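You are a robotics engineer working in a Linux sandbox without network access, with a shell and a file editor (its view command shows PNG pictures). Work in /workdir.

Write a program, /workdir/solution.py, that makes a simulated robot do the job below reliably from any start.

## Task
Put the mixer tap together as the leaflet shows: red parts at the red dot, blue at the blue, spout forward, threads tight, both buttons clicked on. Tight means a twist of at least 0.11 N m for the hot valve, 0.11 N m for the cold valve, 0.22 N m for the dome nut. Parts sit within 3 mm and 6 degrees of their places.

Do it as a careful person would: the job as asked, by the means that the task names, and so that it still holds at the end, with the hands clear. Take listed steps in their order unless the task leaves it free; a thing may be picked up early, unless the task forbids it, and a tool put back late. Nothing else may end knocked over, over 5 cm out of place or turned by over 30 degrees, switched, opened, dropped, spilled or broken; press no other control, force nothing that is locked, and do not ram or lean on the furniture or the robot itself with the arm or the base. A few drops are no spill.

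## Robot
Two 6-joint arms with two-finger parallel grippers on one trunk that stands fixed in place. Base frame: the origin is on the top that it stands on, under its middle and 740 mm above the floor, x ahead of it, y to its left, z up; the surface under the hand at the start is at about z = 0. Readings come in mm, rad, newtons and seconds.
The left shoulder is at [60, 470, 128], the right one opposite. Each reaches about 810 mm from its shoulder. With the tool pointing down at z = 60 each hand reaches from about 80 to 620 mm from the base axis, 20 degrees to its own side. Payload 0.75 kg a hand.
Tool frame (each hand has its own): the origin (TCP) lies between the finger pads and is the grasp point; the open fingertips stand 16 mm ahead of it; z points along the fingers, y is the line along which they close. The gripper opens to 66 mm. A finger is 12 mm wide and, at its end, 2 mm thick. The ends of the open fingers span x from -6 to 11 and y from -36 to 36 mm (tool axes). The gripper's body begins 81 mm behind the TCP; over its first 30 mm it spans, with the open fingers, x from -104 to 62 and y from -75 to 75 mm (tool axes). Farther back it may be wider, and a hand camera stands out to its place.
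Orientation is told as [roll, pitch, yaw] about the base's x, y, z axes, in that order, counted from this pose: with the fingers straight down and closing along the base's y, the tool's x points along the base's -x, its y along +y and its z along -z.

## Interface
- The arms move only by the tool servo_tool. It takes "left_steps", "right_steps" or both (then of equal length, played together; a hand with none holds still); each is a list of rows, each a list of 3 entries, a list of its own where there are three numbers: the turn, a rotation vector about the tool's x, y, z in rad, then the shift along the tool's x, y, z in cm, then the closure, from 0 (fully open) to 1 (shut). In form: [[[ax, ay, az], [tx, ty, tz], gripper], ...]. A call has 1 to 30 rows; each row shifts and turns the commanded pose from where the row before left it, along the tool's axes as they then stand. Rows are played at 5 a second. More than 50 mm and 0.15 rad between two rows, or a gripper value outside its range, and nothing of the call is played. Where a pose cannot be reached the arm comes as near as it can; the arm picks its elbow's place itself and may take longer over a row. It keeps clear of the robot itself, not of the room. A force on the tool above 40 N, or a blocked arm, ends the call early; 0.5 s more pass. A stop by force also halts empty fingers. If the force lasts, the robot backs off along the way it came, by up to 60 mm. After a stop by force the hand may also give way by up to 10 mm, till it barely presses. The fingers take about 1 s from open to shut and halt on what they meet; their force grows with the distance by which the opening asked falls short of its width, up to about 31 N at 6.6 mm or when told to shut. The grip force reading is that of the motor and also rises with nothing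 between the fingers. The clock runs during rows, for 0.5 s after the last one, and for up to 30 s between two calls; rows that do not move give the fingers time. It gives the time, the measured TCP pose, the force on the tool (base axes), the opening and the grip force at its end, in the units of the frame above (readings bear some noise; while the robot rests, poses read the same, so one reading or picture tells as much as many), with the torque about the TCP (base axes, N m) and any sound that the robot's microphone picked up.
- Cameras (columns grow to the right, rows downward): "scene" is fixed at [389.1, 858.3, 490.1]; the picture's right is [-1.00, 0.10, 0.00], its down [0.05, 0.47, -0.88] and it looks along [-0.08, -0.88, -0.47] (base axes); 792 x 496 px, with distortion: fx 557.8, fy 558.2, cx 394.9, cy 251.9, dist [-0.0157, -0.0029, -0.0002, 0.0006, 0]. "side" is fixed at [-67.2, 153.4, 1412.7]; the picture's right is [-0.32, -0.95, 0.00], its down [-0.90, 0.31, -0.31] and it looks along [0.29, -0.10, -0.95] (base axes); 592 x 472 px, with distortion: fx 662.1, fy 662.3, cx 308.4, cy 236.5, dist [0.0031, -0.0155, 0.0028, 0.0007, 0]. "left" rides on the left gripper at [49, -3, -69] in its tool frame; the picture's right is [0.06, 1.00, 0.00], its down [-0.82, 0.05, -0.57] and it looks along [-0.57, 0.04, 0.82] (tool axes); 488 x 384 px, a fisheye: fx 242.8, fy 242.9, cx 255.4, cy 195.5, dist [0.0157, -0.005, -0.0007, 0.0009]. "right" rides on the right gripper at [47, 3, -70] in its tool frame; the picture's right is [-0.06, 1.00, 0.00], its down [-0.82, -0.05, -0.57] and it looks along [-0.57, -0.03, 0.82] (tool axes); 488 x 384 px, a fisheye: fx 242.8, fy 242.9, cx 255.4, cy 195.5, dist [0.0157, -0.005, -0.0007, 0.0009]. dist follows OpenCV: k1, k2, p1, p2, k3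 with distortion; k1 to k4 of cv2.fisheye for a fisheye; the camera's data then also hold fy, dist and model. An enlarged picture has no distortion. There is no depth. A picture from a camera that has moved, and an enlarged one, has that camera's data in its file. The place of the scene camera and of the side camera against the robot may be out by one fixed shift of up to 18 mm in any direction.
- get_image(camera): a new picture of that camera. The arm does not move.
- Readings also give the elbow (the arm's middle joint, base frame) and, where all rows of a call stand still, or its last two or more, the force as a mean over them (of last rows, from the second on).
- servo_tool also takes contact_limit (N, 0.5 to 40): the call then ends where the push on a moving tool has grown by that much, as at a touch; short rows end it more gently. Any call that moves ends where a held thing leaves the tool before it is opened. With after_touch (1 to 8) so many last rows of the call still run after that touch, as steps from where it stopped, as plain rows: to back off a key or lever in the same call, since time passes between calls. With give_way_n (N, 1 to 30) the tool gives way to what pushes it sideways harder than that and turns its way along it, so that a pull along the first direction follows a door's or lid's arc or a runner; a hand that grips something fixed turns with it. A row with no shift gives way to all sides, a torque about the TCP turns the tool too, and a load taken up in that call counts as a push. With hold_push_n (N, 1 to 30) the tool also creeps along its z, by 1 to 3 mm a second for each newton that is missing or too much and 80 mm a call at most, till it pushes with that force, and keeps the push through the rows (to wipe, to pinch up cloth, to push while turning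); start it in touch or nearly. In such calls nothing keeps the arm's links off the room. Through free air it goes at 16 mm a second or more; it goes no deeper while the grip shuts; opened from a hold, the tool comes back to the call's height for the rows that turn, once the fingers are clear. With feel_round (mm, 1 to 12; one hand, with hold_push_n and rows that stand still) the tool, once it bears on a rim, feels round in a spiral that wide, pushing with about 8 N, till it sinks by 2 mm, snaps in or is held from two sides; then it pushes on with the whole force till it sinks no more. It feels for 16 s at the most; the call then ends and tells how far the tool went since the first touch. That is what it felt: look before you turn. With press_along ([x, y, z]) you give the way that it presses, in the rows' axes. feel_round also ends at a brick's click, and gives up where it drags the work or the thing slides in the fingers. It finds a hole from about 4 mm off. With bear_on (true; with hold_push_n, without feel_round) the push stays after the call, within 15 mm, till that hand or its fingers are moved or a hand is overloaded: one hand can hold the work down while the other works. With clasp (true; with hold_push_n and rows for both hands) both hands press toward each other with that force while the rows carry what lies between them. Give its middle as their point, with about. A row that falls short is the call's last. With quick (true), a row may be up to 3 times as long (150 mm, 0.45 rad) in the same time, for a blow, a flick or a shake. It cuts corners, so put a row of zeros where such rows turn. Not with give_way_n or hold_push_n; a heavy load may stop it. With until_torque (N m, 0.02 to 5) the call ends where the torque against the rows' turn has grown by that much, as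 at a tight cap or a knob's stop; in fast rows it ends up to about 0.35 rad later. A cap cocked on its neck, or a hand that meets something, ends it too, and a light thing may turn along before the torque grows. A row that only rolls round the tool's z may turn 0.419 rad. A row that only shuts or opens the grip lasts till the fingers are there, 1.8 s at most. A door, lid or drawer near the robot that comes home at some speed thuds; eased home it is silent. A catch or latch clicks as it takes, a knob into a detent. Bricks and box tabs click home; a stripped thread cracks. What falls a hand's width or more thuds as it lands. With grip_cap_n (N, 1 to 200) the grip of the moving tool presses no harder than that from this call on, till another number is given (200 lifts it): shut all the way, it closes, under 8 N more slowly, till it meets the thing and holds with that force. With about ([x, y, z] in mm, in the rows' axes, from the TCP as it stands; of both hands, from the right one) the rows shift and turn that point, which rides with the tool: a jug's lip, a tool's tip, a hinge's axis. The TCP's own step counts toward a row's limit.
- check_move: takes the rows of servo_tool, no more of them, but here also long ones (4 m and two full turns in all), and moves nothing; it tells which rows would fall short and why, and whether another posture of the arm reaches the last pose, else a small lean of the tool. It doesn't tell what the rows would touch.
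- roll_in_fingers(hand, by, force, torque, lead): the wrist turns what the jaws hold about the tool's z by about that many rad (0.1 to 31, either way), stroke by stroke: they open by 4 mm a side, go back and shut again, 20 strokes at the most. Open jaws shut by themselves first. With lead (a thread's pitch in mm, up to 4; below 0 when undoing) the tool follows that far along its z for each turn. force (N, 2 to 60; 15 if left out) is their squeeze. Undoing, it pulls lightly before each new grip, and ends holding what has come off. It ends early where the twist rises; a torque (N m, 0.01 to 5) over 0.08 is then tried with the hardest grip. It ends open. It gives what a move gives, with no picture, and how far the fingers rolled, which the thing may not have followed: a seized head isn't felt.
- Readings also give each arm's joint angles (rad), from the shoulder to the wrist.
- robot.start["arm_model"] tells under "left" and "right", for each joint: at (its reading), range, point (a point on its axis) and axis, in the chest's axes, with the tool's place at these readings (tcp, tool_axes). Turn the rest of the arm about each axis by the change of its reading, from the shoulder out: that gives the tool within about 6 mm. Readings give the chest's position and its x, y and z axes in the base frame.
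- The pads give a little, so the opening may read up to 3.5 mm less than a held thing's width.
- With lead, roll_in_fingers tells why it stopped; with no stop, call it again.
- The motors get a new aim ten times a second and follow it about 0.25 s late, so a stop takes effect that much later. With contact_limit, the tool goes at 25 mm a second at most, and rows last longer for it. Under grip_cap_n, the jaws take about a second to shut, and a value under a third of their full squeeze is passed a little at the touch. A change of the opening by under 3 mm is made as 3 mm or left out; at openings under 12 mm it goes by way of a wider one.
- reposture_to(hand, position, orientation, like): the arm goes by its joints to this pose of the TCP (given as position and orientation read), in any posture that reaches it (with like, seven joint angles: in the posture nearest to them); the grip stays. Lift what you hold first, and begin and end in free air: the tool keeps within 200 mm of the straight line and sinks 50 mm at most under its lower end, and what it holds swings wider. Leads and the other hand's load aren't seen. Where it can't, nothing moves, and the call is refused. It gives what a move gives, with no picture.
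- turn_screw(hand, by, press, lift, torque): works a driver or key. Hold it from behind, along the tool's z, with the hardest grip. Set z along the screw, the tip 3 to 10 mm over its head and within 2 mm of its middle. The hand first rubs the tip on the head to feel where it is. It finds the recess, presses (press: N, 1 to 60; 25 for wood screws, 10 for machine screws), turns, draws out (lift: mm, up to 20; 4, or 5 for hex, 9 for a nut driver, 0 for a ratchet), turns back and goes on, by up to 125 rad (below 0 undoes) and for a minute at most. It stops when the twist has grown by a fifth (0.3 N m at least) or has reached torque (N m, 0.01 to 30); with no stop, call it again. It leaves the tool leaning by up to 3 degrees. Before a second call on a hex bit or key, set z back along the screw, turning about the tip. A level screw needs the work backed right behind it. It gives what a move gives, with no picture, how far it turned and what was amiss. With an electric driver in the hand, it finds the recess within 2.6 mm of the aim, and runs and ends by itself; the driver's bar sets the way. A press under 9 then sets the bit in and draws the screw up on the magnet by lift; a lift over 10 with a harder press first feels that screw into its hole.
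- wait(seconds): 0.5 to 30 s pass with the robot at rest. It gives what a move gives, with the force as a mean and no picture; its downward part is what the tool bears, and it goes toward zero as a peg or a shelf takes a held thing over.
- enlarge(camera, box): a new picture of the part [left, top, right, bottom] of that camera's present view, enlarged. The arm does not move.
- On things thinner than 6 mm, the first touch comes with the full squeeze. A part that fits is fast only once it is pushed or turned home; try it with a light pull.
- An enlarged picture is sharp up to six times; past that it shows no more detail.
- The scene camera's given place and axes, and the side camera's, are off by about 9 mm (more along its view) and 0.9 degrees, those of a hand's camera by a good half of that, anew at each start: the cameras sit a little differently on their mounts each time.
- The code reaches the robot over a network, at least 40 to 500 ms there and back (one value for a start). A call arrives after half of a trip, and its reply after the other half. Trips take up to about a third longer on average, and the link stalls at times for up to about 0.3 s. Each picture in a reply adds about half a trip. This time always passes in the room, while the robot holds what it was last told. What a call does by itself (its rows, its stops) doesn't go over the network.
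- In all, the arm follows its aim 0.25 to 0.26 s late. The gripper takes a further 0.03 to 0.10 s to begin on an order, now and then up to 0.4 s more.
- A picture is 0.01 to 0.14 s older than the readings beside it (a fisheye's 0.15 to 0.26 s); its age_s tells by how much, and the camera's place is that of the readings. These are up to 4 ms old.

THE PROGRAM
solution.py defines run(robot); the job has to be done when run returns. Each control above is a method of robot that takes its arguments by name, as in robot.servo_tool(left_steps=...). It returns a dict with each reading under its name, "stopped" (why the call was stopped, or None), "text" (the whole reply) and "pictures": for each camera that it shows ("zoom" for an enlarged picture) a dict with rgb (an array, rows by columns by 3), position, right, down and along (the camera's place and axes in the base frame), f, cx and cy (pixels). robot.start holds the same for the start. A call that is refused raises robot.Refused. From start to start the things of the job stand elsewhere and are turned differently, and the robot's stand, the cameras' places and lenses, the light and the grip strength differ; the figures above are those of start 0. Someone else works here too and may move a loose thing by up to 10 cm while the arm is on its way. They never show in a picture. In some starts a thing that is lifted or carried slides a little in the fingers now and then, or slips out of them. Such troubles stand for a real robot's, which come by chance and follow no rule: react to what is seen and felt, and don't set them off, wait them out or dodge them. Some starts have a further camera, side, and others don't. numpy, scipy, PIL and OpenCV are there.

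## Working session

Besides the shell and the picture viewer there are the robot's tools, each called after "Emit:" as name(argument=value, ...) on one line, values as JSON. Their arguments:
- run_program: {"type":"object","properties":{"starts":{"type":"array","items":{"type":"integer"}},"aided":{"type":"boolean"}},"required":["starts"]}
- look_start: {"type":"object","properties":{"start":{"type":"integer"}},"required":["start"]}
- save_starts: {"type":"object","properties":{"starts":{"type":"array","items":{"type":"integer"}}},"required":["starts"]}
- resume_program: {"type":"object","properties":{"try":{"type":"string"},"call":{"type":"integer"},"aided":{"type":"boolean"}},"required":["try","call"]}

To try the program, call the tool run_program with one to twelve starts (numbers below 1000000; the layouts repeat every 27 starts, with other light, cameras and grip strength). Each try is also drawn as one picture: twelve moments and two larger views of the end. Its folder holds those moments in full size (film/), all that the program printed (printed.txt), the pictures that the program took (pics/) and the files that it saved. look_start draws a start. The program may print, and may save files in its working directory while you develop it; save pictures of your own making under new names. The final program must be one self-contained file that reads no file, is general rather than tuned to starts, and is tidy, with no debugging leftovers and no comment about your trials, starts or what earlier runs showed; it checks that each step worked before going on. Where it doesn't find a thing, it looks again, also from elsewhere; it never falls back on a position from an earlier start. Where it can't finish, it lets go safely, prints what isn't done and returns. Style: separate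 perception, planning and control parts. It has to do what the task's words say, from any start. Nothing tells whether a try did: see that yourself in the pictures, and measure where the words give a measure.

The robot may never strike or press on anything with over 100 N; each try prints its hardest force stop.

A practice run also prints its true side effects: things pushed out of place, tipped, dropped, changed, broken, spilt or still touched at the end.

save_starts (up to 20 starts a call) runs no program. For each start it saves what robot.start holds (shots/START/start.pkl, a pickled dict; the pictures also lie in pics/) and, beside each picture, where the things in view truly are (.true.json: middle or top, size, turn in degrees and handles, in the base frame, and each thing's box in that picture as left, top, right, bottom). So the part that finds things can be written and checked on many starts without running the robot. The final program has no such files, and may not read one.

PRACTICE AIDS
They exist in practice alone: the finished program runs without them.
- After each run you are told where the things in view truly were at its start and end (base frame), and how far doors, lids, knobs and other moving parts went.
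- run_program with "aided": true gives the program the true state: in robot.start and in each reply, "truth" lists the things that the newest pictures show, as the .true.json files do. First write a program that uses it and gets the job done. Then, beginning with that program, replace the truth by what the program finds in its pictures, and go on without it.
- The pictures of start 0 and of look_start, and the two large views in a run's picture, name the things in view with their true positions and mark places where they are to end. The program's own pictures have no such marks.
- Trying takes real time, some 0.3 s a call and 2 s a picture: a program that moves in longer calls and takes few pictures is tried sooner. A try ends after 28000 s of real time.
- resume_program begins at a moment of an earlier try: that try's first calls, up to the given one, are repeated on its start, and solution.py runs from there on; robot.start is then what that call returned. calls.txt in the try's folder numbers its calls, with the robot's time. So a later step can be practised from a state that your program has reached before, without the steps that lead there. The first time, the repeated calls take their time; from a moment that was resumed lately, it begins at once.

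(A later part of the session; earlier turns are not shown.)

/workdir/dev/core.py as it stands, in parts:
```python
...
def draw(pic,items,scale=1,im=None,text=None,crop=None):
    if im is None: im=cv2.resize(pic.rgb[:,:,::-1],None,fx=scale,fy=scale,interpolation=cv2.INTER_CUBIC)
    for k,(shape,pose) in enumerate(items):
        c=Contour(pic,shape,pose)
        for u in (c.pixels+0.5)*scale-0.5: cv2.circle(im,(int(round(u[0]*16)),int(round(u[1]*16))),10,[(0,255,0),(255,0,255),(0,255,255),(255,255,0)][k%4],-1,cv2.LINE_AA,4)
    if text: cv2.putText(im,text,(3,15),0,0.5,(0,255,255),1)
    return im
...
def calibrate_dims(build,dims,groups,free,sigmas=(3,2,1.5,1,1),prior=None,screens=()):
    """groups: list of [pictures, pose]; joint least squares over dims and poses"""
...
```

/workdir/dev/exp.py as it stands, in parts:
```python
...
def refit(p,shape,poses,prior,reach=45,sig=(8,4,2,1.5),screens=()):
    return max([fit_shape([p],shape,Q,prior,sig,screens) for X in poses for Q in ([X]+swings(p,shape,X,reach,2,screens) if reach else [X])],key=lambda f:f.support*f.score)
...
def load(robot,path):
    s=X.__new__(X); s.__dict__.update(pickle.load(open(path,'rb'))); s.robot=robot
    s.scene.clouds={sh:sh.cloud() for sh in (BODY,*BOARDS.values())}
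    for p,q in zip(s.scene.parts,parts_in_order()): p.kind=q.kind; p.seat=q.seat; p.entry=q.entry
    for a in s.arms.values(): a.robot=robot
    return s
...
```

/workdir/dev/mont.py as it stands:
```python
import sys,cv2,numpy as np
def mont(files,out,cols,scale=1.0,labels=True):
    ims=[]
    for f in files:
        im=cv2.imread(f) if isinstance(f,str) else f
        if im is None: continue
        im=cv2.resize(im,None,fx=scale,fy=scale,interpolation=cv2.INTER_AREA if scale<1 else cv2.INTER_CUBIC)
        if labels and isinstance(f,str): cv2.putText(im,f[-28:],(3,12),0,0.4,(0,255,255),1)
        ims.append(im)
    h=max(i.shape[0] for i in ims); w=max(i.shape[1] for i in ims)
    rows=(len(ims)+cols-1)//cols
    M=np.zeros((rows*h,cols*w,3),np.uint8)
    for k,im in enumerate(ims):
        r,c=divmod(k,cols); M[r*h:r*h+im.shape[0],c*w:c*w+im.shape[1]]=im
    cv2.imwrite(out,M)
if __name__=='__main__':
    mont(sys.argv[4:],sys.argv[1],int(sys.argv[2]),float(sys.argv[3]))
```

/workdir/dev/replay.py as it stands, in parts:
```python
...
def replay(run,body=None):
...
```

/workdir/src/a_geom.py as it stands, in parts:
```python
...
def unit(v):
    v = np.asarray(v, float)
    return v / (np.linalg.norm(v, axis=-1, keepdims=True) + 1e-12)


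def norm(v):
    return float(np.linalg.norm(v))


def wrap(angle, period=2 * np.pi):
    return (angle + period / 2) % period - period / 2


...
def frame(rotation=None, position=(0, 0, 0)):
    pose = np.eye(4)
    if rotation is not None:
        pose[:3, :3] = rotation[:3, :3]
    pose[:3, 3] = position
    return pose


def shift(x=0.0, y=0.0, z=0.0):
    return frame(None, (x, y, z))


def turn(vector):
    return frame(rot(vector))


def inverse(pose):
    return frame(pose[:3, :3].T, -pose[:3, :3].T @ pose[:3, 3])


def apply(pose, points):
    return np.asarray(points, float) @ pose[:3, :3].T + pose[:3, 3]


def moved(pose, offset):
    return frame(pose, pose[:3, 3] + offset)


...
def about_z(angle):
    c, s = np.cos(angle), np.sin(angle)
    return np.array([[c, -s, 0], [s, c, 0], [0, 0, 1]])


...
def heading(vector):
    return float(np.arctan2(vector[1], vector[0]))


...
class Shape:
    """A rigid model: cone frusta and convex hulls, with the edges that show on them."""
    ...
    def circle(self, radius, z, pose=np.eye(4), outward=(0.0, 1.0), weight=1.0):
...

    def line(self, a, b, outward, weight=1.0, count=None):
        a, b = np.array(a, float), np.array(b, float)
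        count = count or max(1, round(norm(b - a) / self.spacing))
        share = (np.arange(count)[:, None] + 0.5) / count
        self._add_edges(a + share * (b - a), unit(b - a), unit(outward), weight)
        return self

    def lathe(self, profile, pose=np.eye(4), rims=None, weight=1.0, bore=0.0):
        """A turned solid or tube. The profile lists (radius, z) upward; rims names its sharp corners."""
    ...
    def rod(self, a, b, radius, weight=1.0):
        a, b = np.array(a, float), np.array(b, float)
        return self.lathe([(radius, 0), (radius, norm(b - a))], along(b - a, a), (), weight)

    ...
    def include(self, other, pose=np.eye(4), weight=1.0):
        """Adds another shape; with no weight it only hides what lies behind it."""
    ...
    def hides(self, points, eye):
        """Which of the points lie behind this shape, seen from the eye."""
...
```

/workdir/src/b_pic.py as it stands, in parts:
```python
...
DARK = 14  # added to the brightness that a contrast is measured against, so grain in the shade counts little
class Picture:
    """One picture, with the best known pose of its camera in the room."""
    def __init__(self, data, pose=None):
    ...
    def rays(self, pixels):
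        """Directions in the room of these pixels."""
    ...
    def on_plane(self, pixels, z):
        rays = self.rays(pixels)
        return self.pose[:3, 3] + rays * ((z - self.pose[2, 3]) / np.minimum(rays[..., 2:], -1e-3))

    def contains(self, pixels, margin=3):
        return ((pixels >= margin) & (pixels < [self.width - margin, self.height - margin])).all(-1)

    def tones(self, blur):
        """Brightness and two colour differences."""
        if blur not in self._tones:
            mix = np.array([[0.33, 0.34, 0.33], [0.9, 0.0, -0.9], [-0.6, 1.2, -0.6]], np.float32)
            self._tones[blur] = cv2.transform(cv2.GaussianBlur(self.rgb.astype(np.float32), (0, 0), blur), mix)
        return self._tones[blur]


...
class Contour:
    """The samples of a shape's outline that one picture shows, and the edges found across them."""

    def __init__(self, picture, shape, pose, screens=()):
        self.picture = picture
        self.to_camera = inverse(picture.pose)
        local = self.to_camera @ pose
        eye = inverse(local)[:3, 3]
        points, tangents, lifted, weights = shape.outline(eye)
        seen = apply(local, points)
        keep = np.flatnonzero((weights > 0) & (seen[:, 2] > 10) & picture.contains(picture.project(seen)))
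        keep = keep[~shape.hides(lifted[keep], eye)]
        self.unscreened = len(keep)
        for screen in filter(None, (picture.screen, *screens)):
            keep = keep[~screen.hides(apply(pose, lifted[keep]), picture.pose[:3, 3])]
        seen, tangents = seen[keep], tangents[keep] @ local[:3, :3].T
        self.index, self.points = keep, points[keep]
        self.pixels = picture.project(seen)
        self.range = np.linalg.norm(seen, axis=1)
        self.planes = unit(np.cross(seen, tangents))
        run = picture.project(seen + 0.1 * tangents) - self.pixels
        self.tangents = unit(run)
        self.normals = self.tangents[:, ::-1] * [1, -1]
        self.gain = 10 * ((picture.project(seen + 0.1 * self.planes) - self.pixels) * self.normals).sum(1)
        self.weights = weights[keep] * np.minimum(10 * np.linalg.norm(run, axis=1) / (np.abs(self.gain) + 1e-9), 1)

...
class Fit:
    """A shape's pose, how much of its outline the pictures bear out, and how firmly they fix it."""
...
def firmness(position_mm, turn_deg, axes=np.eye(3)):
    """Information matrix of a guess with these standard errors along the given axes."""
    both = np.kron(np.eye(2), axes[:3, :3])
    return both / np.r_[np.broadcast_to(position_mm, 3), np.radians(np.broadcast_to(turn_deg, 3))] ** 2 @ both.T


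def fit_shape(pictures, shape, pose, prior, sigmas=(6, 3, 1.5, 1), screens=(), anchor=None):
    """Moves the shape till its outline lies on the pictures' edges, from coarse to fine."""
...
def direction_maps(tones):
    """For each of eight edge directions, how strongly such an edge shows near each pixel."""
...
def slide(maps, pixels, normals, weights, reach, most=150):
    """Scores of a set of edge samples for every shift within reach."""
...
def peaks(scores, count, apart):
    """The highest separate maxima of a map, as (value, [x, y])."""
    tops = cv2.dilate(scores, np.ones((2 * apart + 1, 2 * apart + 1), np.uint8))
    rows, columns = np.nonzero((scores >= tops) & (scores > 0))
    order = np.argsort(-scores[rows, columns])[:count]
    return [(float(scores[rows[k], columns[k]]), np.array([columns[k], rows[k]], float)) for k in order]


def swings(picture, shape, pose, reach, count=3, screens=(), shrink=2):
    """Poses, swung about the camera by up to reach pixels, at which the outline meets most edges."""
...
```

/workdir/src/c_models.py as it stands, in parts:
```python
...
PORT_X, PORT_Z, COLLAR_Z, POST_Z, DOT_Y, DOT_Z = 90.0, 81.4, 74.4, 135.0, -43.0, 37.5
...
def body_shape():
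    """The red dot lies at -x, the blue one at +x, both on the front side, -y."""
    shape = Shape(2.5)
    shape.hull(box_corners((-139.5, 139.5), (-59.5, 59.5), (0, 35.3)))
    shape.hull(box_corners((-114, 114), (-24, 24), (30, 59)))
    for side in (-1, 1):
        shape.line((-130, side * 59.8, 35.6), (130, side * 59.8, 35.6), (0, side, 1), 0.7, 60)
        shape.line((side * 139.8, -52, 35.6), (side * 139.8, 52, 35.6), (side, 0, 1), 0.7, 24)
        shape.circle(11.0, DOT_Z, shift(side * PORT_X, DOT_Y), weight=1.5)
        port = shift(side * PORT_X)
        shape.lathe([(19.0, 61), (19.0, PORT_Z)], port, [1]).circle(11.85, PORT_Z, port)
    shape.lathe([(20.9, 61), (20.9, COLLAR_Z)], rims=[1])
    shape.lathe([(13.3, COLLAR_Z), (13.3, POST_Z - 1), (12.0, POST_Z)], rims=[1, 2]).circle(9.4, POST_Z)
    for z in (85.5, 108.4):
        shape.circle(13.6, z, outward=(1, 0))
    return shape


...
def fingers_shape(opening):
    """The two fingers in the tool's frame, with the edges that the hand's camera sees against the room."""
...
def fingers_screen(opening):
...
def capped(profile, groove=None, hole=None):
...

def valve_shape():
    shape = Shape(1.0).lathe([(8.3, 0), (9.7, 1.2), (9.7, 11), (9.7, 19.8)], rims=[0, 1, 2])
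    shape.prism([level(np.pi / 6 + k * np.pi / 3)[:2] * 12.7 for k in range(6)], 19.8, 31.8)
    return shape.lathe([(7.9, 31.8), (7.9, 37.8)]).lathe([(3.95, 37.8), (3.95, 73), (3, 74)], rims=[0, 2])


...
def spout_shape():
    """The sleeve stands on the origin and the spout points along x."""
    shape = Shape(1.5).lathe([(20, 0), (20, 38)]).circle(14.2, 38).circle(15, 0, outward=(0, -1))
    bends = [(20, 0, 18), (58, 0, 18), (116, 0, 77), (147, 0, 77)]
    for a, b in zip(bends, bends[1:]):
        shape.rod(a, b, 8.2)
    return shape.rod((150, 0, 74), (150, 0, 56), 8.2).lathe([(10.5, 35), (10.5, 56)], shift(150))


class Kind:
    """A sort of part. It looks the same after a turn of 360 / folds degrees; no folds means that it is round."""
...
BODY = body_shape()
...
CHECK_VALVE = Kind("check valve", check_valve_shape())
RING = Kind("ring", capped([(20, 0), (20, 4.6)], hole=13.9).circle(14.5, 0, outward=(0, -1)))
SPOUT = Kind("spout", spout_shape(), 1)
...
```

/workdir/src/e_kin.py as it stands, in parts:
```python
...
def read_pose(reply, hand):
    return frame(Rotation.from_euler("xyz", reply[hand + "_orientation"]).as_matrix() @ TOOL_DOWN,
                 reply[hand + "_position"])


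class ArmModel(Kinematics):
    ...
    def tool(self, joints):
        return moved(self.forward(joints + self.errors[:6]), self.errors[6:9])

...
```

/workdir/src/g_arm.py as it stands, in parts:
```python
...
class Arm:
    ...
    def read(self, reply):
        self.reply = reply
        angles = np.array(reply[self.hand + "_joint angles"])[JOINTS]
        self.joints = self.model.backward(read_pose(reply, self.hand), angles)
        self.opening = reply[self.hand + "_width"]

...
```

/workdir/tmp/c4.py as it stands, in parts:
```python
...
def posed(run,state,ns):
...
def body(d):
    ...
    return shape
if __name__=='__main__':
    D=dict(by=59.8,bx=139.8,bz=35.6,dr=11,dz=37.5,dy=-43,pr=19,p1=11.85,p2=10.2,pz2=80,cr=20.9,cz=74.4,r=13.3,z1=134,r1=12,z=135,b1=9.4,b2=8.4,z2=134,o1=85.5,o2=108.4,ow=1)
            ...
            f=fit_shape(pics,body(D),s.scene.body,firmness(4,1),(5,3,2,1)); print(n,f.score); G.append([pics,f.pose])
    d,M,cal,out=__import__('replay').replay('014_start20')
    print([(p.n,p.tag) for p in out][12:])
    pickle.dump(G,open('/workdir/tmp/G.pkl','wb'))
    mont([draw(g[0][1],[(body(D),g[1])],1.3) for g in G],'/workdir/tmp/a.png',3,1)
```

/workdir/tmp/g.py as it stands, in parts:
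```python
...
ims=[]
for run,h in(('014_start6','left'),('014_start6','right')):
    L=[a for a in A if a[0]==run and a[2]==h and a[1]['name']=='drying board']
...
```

View /workdir/tmp/a.png

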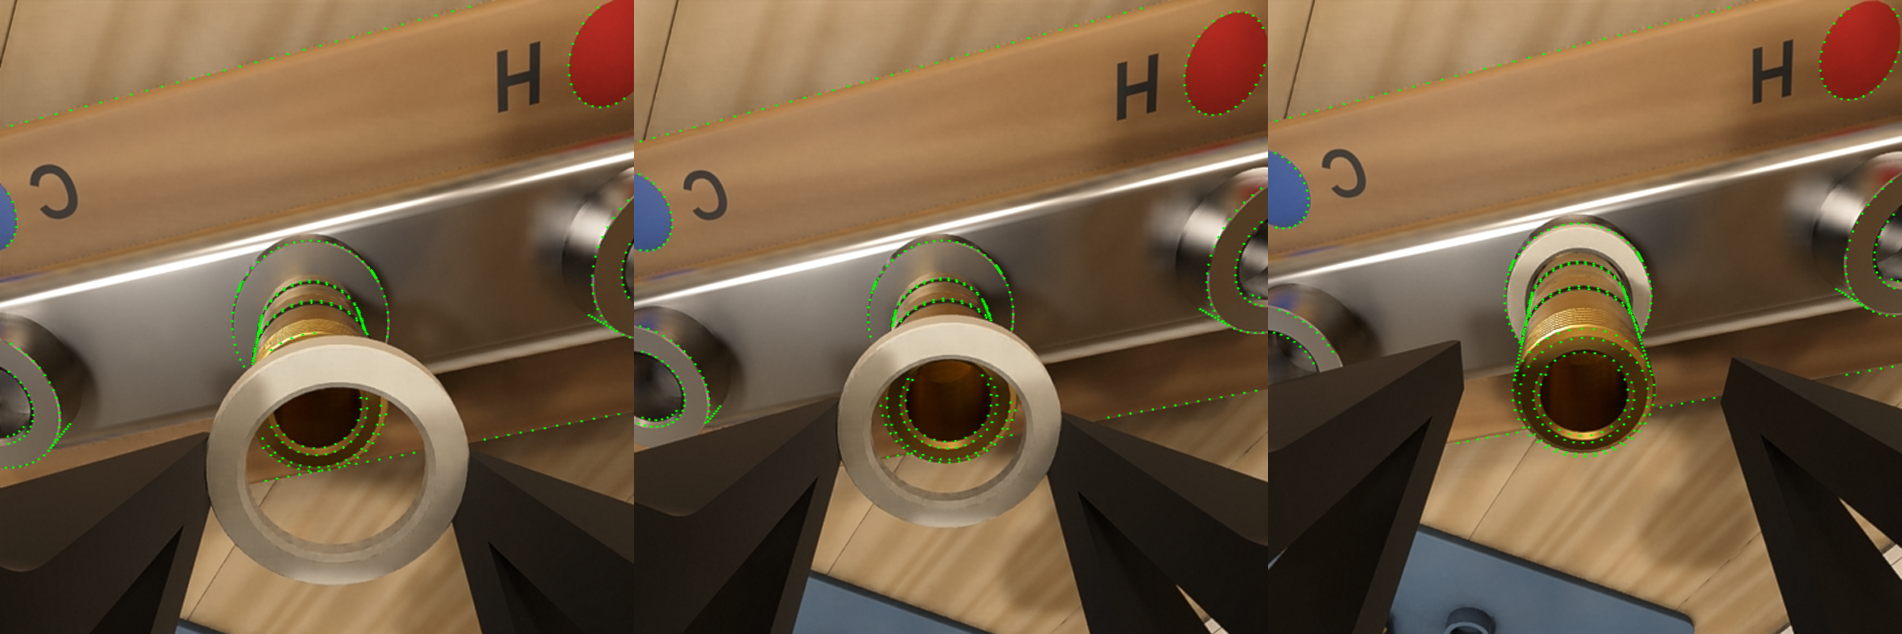

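```bash
cd /workdir; cat > tmp/c5.py <<'E'
exec(open('/workdir/tmp/c4.py').read().split("if __name__")[0])
from replay import replay
D=dict(by=59.8,bx=139.8,bz=35.6,dr=11,dz=37.5,dy=-43,pr=19,p1=11.85,p2=10.2,pz2=80,cr=20.9,cz=74.4,r=13.3,z1=134,r1=12,z=135,b1=9.4,b2=8.4,z2=134,o1=85.5,o2=108.4,ow=1)
G=pickle.load(open('/workdir/tmp/G.pkl','rb'))[:2]
for run in('014_start20','014_start6'):
    d,M,cal,out=replay(run); S=body(D); groups={}
    for p in out:
        if p.fisheye is None and np.abs(apply(inverse(cal.body),p.on_plane(np.array([244.,244]),80))[:2]/[130,50]).max()<1: groups.setdefault(tuple(p.q.round(3)),[]).append(p)
    for pics in groups.values():
        f=max([fit_shape(pics,S,Q,firmness(5,1),(6,3,2,1)) for Q in [cal.body]+swings(pics[0],S,cal.body,30,2)],key=lambda f:f.score); print(len(pics),round(f.score,2),end='; ')
        if f.score>0.5: G.append([pics,f.pose])
D=calibrate_dims(body,D,G,[k for k in D],(3,2,1.5,1,1,1),firmness(5,1))
mont([draw(p,[(body(D),g[1])],1.2) for g in G[2:4] for p in g[0]][:6],'/workdir/tmp/a.png',3,1)
E
python tmp/c5.py 2>&1 | grep -v "^\[" | cut -c1-900
```

```text
score [0.75 0.73]
{'by': '59.71±0.29', 'bx': '139.12±0.82', 'bz': '36.43±1.10', 'dr': '10.87±0.07', 'dz': '37.91±0.33', 'dy': '-42.92±0.19', 'pr': '18.87±0.08', 'p1': '11.79±0.10', 'p2': '10.51±0.25', 'pz2': '79.52±0.70', 'cr': '21.09±0.09', 'cz': '76.16±0.86', 'r': '13.25±0.12', 'z1': '134.16±0.54', 'r1': '11.99±0.16', 'z': '134.78±0.58', 'b1': '9.48±0.13', 'b2': '8.40±0.14', 'z2': '133.70±0.65', 'o1': '84.79±0.81', 'o2': '107.68±0.79', 'ow': '0.00±0.45'}
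Traceback (most recent call last):
  File "/workdir/tmp/c5.py", line 13, in <module>
    mont([draw(p,[(body(D),g[1])],1.2) for g in G[2:4] for p in g[0]][:6],'/workdir/tmp/a.png',3,1)
    ~~~~^^^^^^^^^^^^^^^^^^^^^^^^^^^^^^^^^^^^^^^^^^^^^^^^^^^^^^^^^^^^^^^^^^^^^^^^^^^^^^^^^^^^^^^^^^^
  File "/workdir/dev/mont.py", line 10, in mont
    h=max(i.shape[0] for i in ims); w=max(i.shape[1] for i in ims)
ValueError: max() iterable argument is empty
```

View /workdir/tmp/a.png

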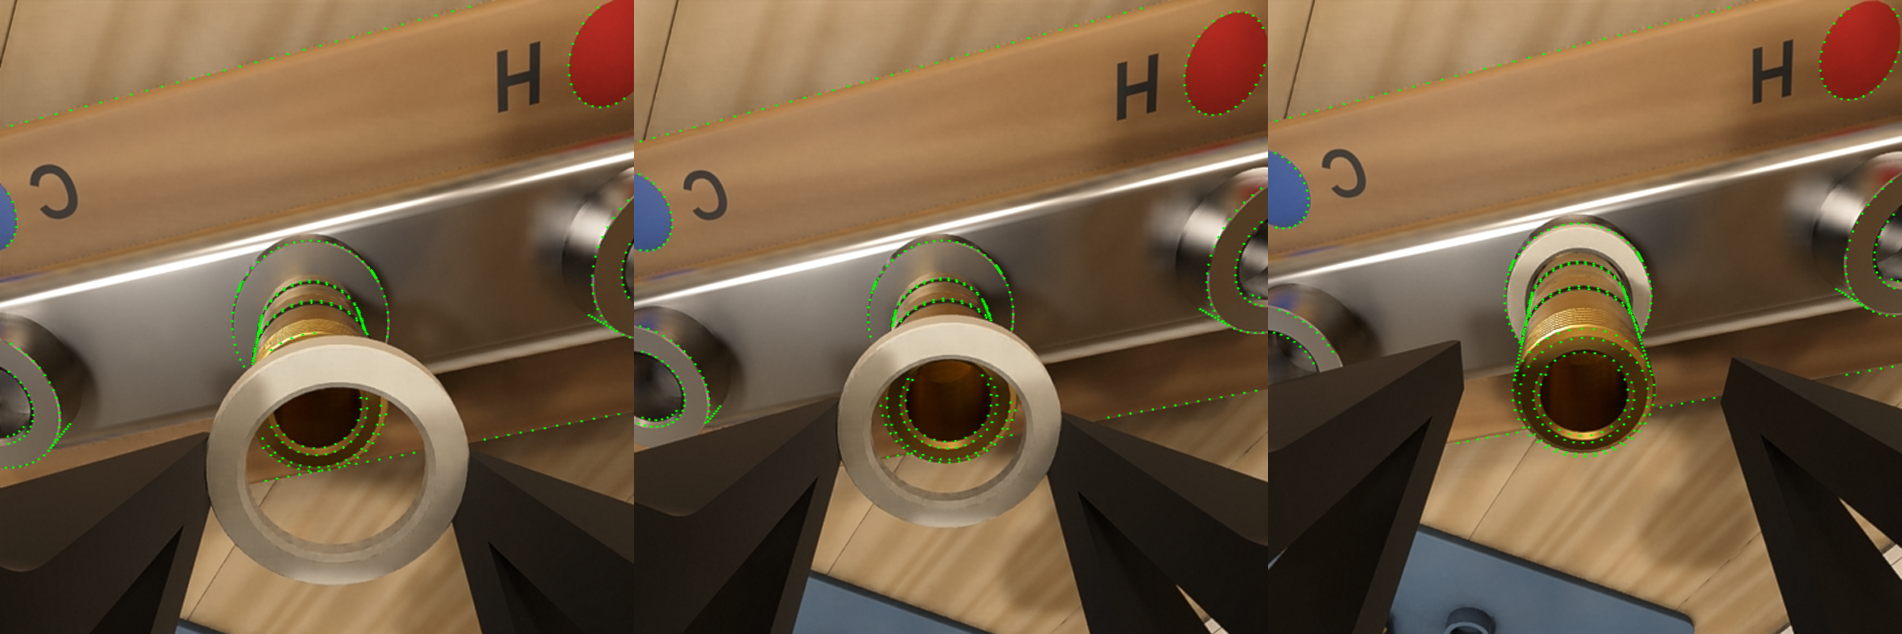

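```bash
cd /workdir; python - <<'E'
s=open('src/c_models.py').read()
s=s.replace('''        shape.circle(11.0, DOT_Z, shift(side * PORT_X, DOT_Y), weight=1.5)
        port = shift(side * PORT_X)
        shape.lathe([(19.0, 61), (19.0, PORT_Z)], port, [1]).circle(11.85, PORT_Z, port)
    shape.lathe([(20.9, 61), (20.9, COLLAR_Z)], rims=[1])
    shape.lathe([(13.3, COLLAR_Z), (13.3, POST_Z - 1), (12.0, POST_Z)], rims=[1, 2]).circle(9.4, POST_Z)
''','''        shape.circle(10.95, DOT_Z, shift(side * PORT_X, DOT_Y), weight=1.5)
        port = shift(side * PORT_X)
        shape.lathe([(18.95, 61), (18.95, PORT_Z)], port, [1], bore=10.1).mouth(11.85, PORT_Z, 10.4, 1.6, port)
    shape.lathe([(21, 61), (21, COLLAR_Z)], rims=[1])
    shape.lathe([(13.3, COLLAR_Z), (13.3, POST_Z - 1), (12, POST_Z)], rims=[1, 2], bore=8.1).mouth(9.45, POST_Z, 8.4, 1.1)
''')
s=s.replace('''def valve_shape():''','''def ring_shape():
    shape = Shape(1.0).lathe([(20, 0), (20, 4.5)], bore=13.7).mouth(15.05, 4.5, 14.0, 0.75)
    return shape.circle(14.0, 0.75, outward=(-2, -0.5)).circle(15.05, 0, outward=(0, -1))


def valve_shape():''')
s=s.replace('''RING = Kind("ring", capped([(20, 0), (20, 4.6)], hole=13.9).circle(14.5, 0, outward=(0, -1)))''','''RING = Kind("ring", ring_shape())''')
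s=s.replace('''Shape(1.5).lathe([(20, 0), (20, 38)]).circle(14.2, 38).circle(15, 0, outward=(0, -1))''','''Shape(1.5).lathe([(20, 0), (20, 38)], bore=13.7).mouth(15.5, 38, 14.0, 1.5).circle(15.5, 0, outward=(0, -1))''')
open('src/c_models.py','w').write(s)
s=open('src/a_geom.py').read()
s=s.replace('''    def line(self, a, b''','''    def mouth(self, radius, z, bore, depth, pose=np.eye(4)):
        """The two edges of the chamfer at the top of a hole."""
        return self.circle(radius, z, pose).circle(bore, z - depth, pose, (-2, 0.5))

    def line(self, a, b''')
open('src/a_geom.py','w').write(s)
E
cat > tmp/c6.py <<'E'
exec(open('/workdir/tmp/c4.py').read().split("def body")[0])
from replay import replay
def spout(d):
    shape = Shape(1.5).lathe([(20, 0), (20, d['h'])], bore=d['b']-.3).mouth(d['m'], d['h'], d['b'], d['d']).circle(d['m'], 0, outward=(0, -1))
    bends = [(20, 0, d['z0']), (d['x1'], 0, d['z0']), (d['x2'], 0, d['z2']), (147, 0, d['z2'])]
    for a, b in zip(bends, bends[1:]): shape.rod(a, b, d['t'])
    return shape.rod((d['x3'], 0, 74), (d['x3'], 0, 56), d['t']).lathe([(d['n'], d['n0']), (d['n'], d['n1'])], shift(d['x3']))
D=dict(h=38,m=15.5,b=14,d=1.5,z0=18,x1=58,x2=116,z2=77,t=8.2,x3=150,n=10.5,n0=35,n1=56)
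s,P=posed('023_start2','spout_hover',None); G=[]
for n in(73,89):
    p=P[n]; f=refit(p,spout(D),[p.tool@s.held],firmness(3,3),20); print(f.score); G.append([[p],f.pose])
s,P=posed('023_start2','lower glide ring_done',None)
for n in(61,63):
    p=P[n]; f=refit(p,spout(D),[frame(about_z(np.radians(-175)),(369,-337,8))],firmness(6,3),30); print(f.score); G.append([[p],f.pose])
D=calibrate_dims(spout,D,G,['h','m','b','d','t'],(3,2,1.5,1,1))
mont([draw(g[0][0],[(spout(D),g[1])],1.3) for g in G[:3]],'/workdir/tmp/a.png',3,1)
E
python tmp/c6.py; python - <<'E'
import pickle
d=pickle.load(open('/workdir/tmp/shots.pkl','rb')); print(type(d),len(d)); k=list(d)[0] if isinstance(d,dict) else 0; print(type(d[k]), d[k].keys() if isinstance(d[k],dict) else [type(x) for x in d[k]])
E
```

```text
0.5951123660502747
0.515352112529803
0.701475463647144
0.7711310495614256
score [0.74 0.53 0.67 0.76]
{'h': '38.14±0.27', 'm': '14.68±0.07', 'b': '14.22±0.10', 'd': '0.53±0.16', 't': '8.39±0.06'}Traceback (most recent call last):
  File "<stdin>", line 2, in <module>
ModuleNotFoundError: No module named 'core'
```

View /workdir/tmp/a.png

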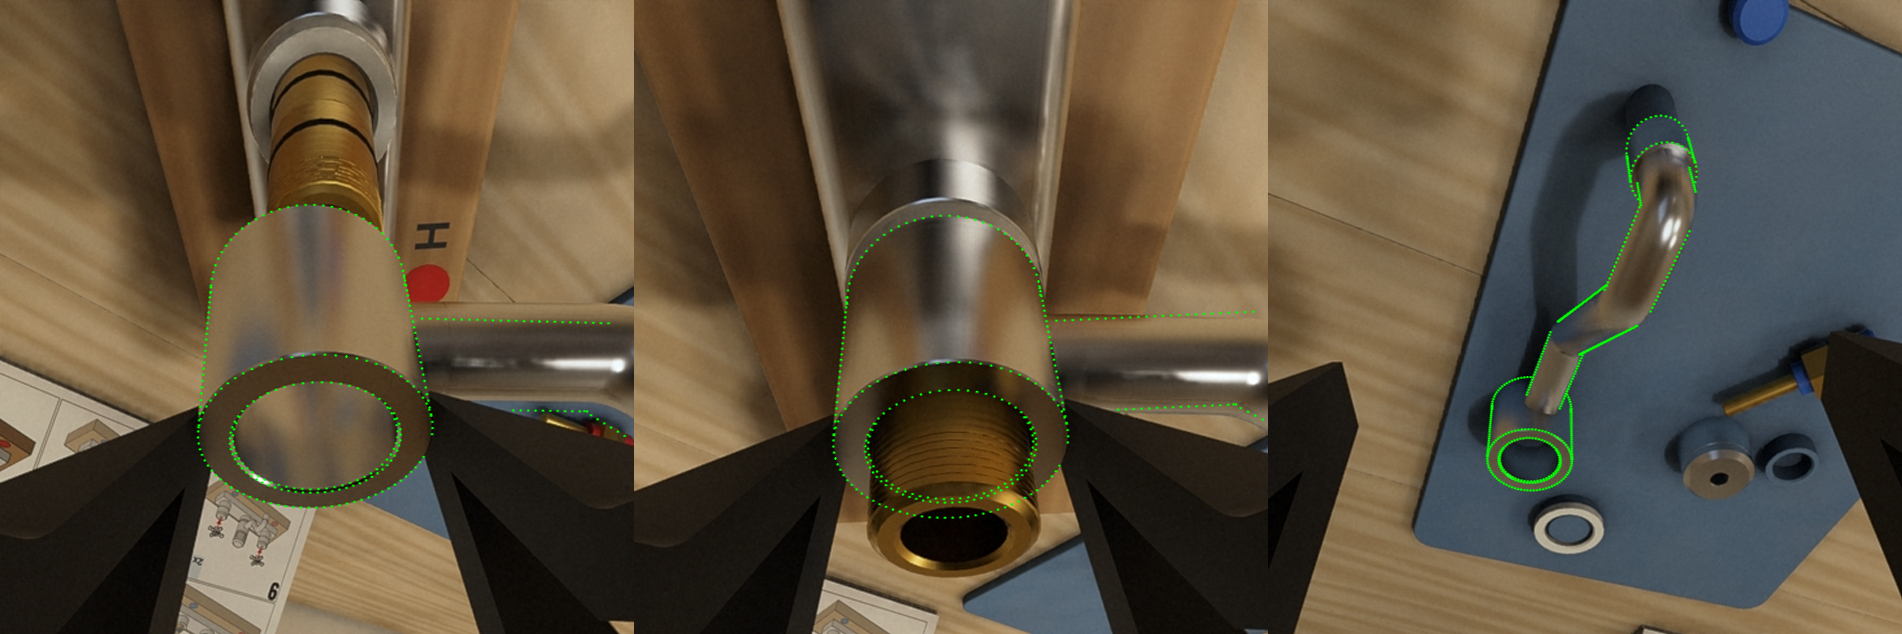

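```bash
cd /workdir; sed -i 's/bore=13.7).mouth(15.5, 38, 14.0, 1.5).circle(15.5, 0, outward=(0, -1))/bore=13.9).mouth(14.7, 38, 14.2, 0.5).circle(16, 0, outward=(0, -1))/; s/bends = \[(20, 0, 18), (58, 0, 18)/bends = [(20, 0, 17.3), (58, 0, 17.3)/; s/shape.rod(a, b, 8.2)/shape.rod(a, b, 8.4)/; s/(150, 0, 56), 8.2)/(150, 0, 56), 8.4)/' src/c_models.py
cat > src/d_find.py <<'E'
# ======================================================================================
# Perception: finding things in a picture
# ======================================================================================

COLOURS = {"red": (0, 0.25), "green": (1, 0.08), "blue": (2, 0.135)}  # channel, and its least lead over the others


def colour_mask(picture, colour):
    channel, lead = COLOURS[colour]
    rgb = cv2.GaussianBlur(picture.rgb.astype(np.float32), (0, 0), 0.8)
    return rgb[..., channel] - np.delete(rgb, channel, 2).max(2) > lead * (rgb.sum(2) + DARK)


def colour_share(picture, colour, points):
    """The share of these points that show the colour."""
    pixels = picture.pixels(points)
    pixels = pixels[picture.contains(pixels)].round().astype(int)
    return float(colour_mask(picture, colour)[pixels[:, 1], pixels[:, 0]].mean()) if len(pixels) else 0.0


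def blobs(mask, least):
    """The pixels of each patch in a mask, the largest first."""
    count, labels, stats, _ = cv2.connectedComponentsWithStats(mask.astype(np.uint8))
    order = [k for k in np.argsort(-stats[:, cv2.CC_STAT_AREA]) if k and stats[k, cv2.CC_STAT_AREA] >= least]
    return [np.argwhere(labels == k)[:, ::-1].astype(float) for k in order[:12]]


def shortlist(picture, guesses, reach, count, shrink, screens=()):
    """Swings each guess, a shape and a pose, about the camera by up to reach pixels till it meets most edges.

    Gives the best ones as (index of the guess, pose)."""
    small = cv2.resize(picture.tones(0.7), None, fx=1 / shrink, fy=1 / shrink, interpolation=cv2.INTER_AREA)
    maps, reach, eye = direction_maps(small), int(reach / shrink) + 1, shift(*picture.pose[:3, 3])
    found = []
    for index, (shape, pose) in enumerate(guesses):
        contour = Contour(picture, shape, pose, screens, 300)
        if len(contour.points) < 10:
            continue
        scores = slide(maps, (contour.pixels + 0.5) / shrink - 0.5, contour.normals, contour.weights, reach)
        middle = contour.pixels.mean(0)
        found += [(value, index, middle, (place - reach) * shrink) for value, place in peaks(scores, 2, 2)]
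    best = []
    for _, index, middle, offset in sorted(found, key=lambda entry: -entry[0])[:count]:
        before, after = picture.rays([middle, middle + offset])
        best.append((index, eye @ turn(np.cross(before, after)) @ inverse(eye) @ guesses[index][1]))
    return best


def best_fit(picture, shape, poses, prior, reach, count=3, sigmas=(4, 2, 1), screens=(), shrink=2):
    """The best fit of a shape near any of these poses."""
    starts = [pose for _, pose in shortlist(picture, [(shape, pose) for pose in poses], reach, count, shrink, screens)]
    fits = [fit_shape([picture], shape, pose, prior, sigmas, screens) for pose in (poses[0], *starts)]
    return max(fits, key=lambda fit: fit.score * fit.support)


def spun(pose, count, centre=(0, 0, 0)):
    """The pose turned in equal steps about the upright line through a point."""
    return [shift(*centre) @ turn(EZ * 2 * np.pi * k / count) @ inverse(shift(*centre)) @ pose for k in range(count)]


def find_body(picture, shape=BODY):
    """Looks for the tap body round each red or blue spot that could be one of its dots."""
    poses = []
    for colour, x in (("red", -PORT_X), ("blue", PORT_X)):
        for pixels in blobs(colour_mask(picture, colour), 12):
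            spot = picture.on_plane(pixels, DOT_Z)
            if norm(spot.std(0)) < 18 and norm(spot.mean(0)) < 900:
                poses += spun(shift(*(spot.mean(0) - [x, DOT_Y, DOT_Z])), 36, spot.mean(0))
    starts = shortlist(picture, [(shape, pose) for pose in poses], 6, 8, 2)
    fits = [fit_shape([picture], shape, pose, firmness(40, 10), (6, 4, 2, 1)) for _, pose in starts]
    return max(fits, key=lambda fit: fit.score * fit.support, default=Fit(np.eye(4)))


def fit_fingers(picture, opening, tool):
    """Where the hand's own fingers lie in its picture."""
    screen, picture.screen = picture.screen, None
    sight = unit(picture.pose[:3, 3] - tool[:3, 3])
    fits = [fit_shape([picture], fingers_shape(opening), moved(tool, far * sight + aside * tool[:3, 1]),
                      firmness(8, 1), (10, 6, 3, 1.5, 1), anchor=tool) for far in (-8, 8) for aside in (-3, 3)]
    picture.screen = screen
    return max(fits, key=lambda fit: fit.score)
E
python - <<'E'
s=open('/workdir/src/b_pic.py').read()
s=s.replace("def __init__(self, picture, shape, pose, screens=()):","def __init__(self, picture, shape, pose, screens=(), most=None):")
s=s.replace("""        keep = keep[~shape.hides(lifted[keep], eye)]
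        self.unscreened = len(keep)
""","""        if most and len(keep) > most:
            keep = keep[np.linspace(0, len(keep) - 1, most).astype(int)]
        keep = keep[~shape.hides(lifted[keep], eye)]
""")
open('/workdir/src/b_pic.py','w').write(s)
E
cat > tmp/t1.py <<'E'
import sys,json,time; sys.path.insert(0,'/workdir/dev')
from core import *
for n in range(27):
    st=pickle.load(open(f'/workdir/shots/{n}/start.pkl','rb')); out=[]
    T=[t for f in glob.glob(f'/workdir/shots/{n}/pics/*.true.json') for t in json.load(open(f))['things'] if t['name']=='tap body'][0]
    for h in('left','right'):
        t0=time.time(); p=Picture(st['pictures'][h]); p.screen=Shape().include(fingers_screen(66),read_pose(st,h),0); f=find_body(p)
        out.append(f"{f.score:.2f} {f.support:4.0f} d{norm(f.pose[:2,3]-T['centre'][:2]):4.0f} a{wrap(heading(f.pose[:3,0])-np.radians(T['yaw']))*57:5.0f} t{time.time()-t0:.1f}")
    print(n,' | '.join(out))
E
python tmp/t1.py
```

```text
0 0.60  242 d   9 a   -3 t0.4 | 0.66  309 d   8 a    2 t0.5
1 0.47   47 d 170 a   51 t0.3 | 0.64  361 d   7 a    1 t0.5
2 0.71  303 d  22 a   -0 t0.5 | 0.75  280 d   8 a   -1 t0.5
3 0.71  328 d   5 a    2 t0.6 | 0.68  338 d  20 a   -1 t0.5
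4 0.65  289 d  24 a    4 t0.4 | 0.39   30 d 408 a  176 t0.2
5 0.72  276 d  12 a    1 t0.5 | 0.71  334 d  14 a   -1 t0.5
6 0.70  317 d   9 a   -1 t0.5 | 0.69  377 d   2 a   -1 t0.5
7 0.52  133 d   6 a   -3 t0.5 | 0.59  180 d   6 a    1 t0.4
8 0.75  192 d  12 a   -0 t0.3 | 0.60  243 d   5 a    1 t0.4
9 0.67  260 d   2 a   -2 t0.3 | 0.68  277 d  11 a    2 t0.3
10 0.66  268 d   2 a    2 t0.5 | 0.40   59 d 454 a  -11 t0.4
11 0.68  327 d   3 a    3 t0.6 | 0.63  258 d  20 a   -0 t0.4
12 0.73  248 d  14 a    1 t0.5 | 0.64  174 d  16 a   -3 t0.3
13 0.63  283 d  12 a    4 t0.4 | 0.63  289 d  13 a    1 t0.4
14 0.51  224 d  11 a    4 t0.2 | 0.58  239 d  37 a    3 t0.3
15 0.26  118 d  14 a   -5 t0.4 | 0.71  305 d   9 a    4 t0.3
16 0.62  266 d  20 a   -0 t0.5 | 0.45  172 d  17 a    3 t0.3
17 0.68  257 d  11 a   -1 t0.3 | 0.68  292 d   7 a    3 t0.4
18 0.66  268 d  31 a    2 t0.4 | 0.48  155 d  18 a    1 t0.3
19 0.65  352 d  28 a    0 t0.5 | 0.38   59 d 145 a  -36 t0.3
20 0.71  260 d  12 a   -3 t0.6 | 0.65  247 d  17 a    2 t0.4
21 0.76  334 d  18 a   -2 t0.3 | 0.64  260 d  21 a    4 t0.3
22 0.68  366 d  22 a   -1 t0.5 | 0.69  369 d   3 a   -0 t0.4
23 0.62  212 d   9 a    1 t0.4 | 0.70  177 d  15 a   -2 t0.4
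24 0.76  285 d   5 a   -0 t0.4 | 0.74  296 d  20 a   -0 t0.5
25 0.73  249 d  27 a   -1 t0.5 | 0.72  190 d  19 a   -1 t0.3
26 0.48  192 d  12 a    3 t0.3 | 0.63  291 d  10 a   -1 t0.4
```

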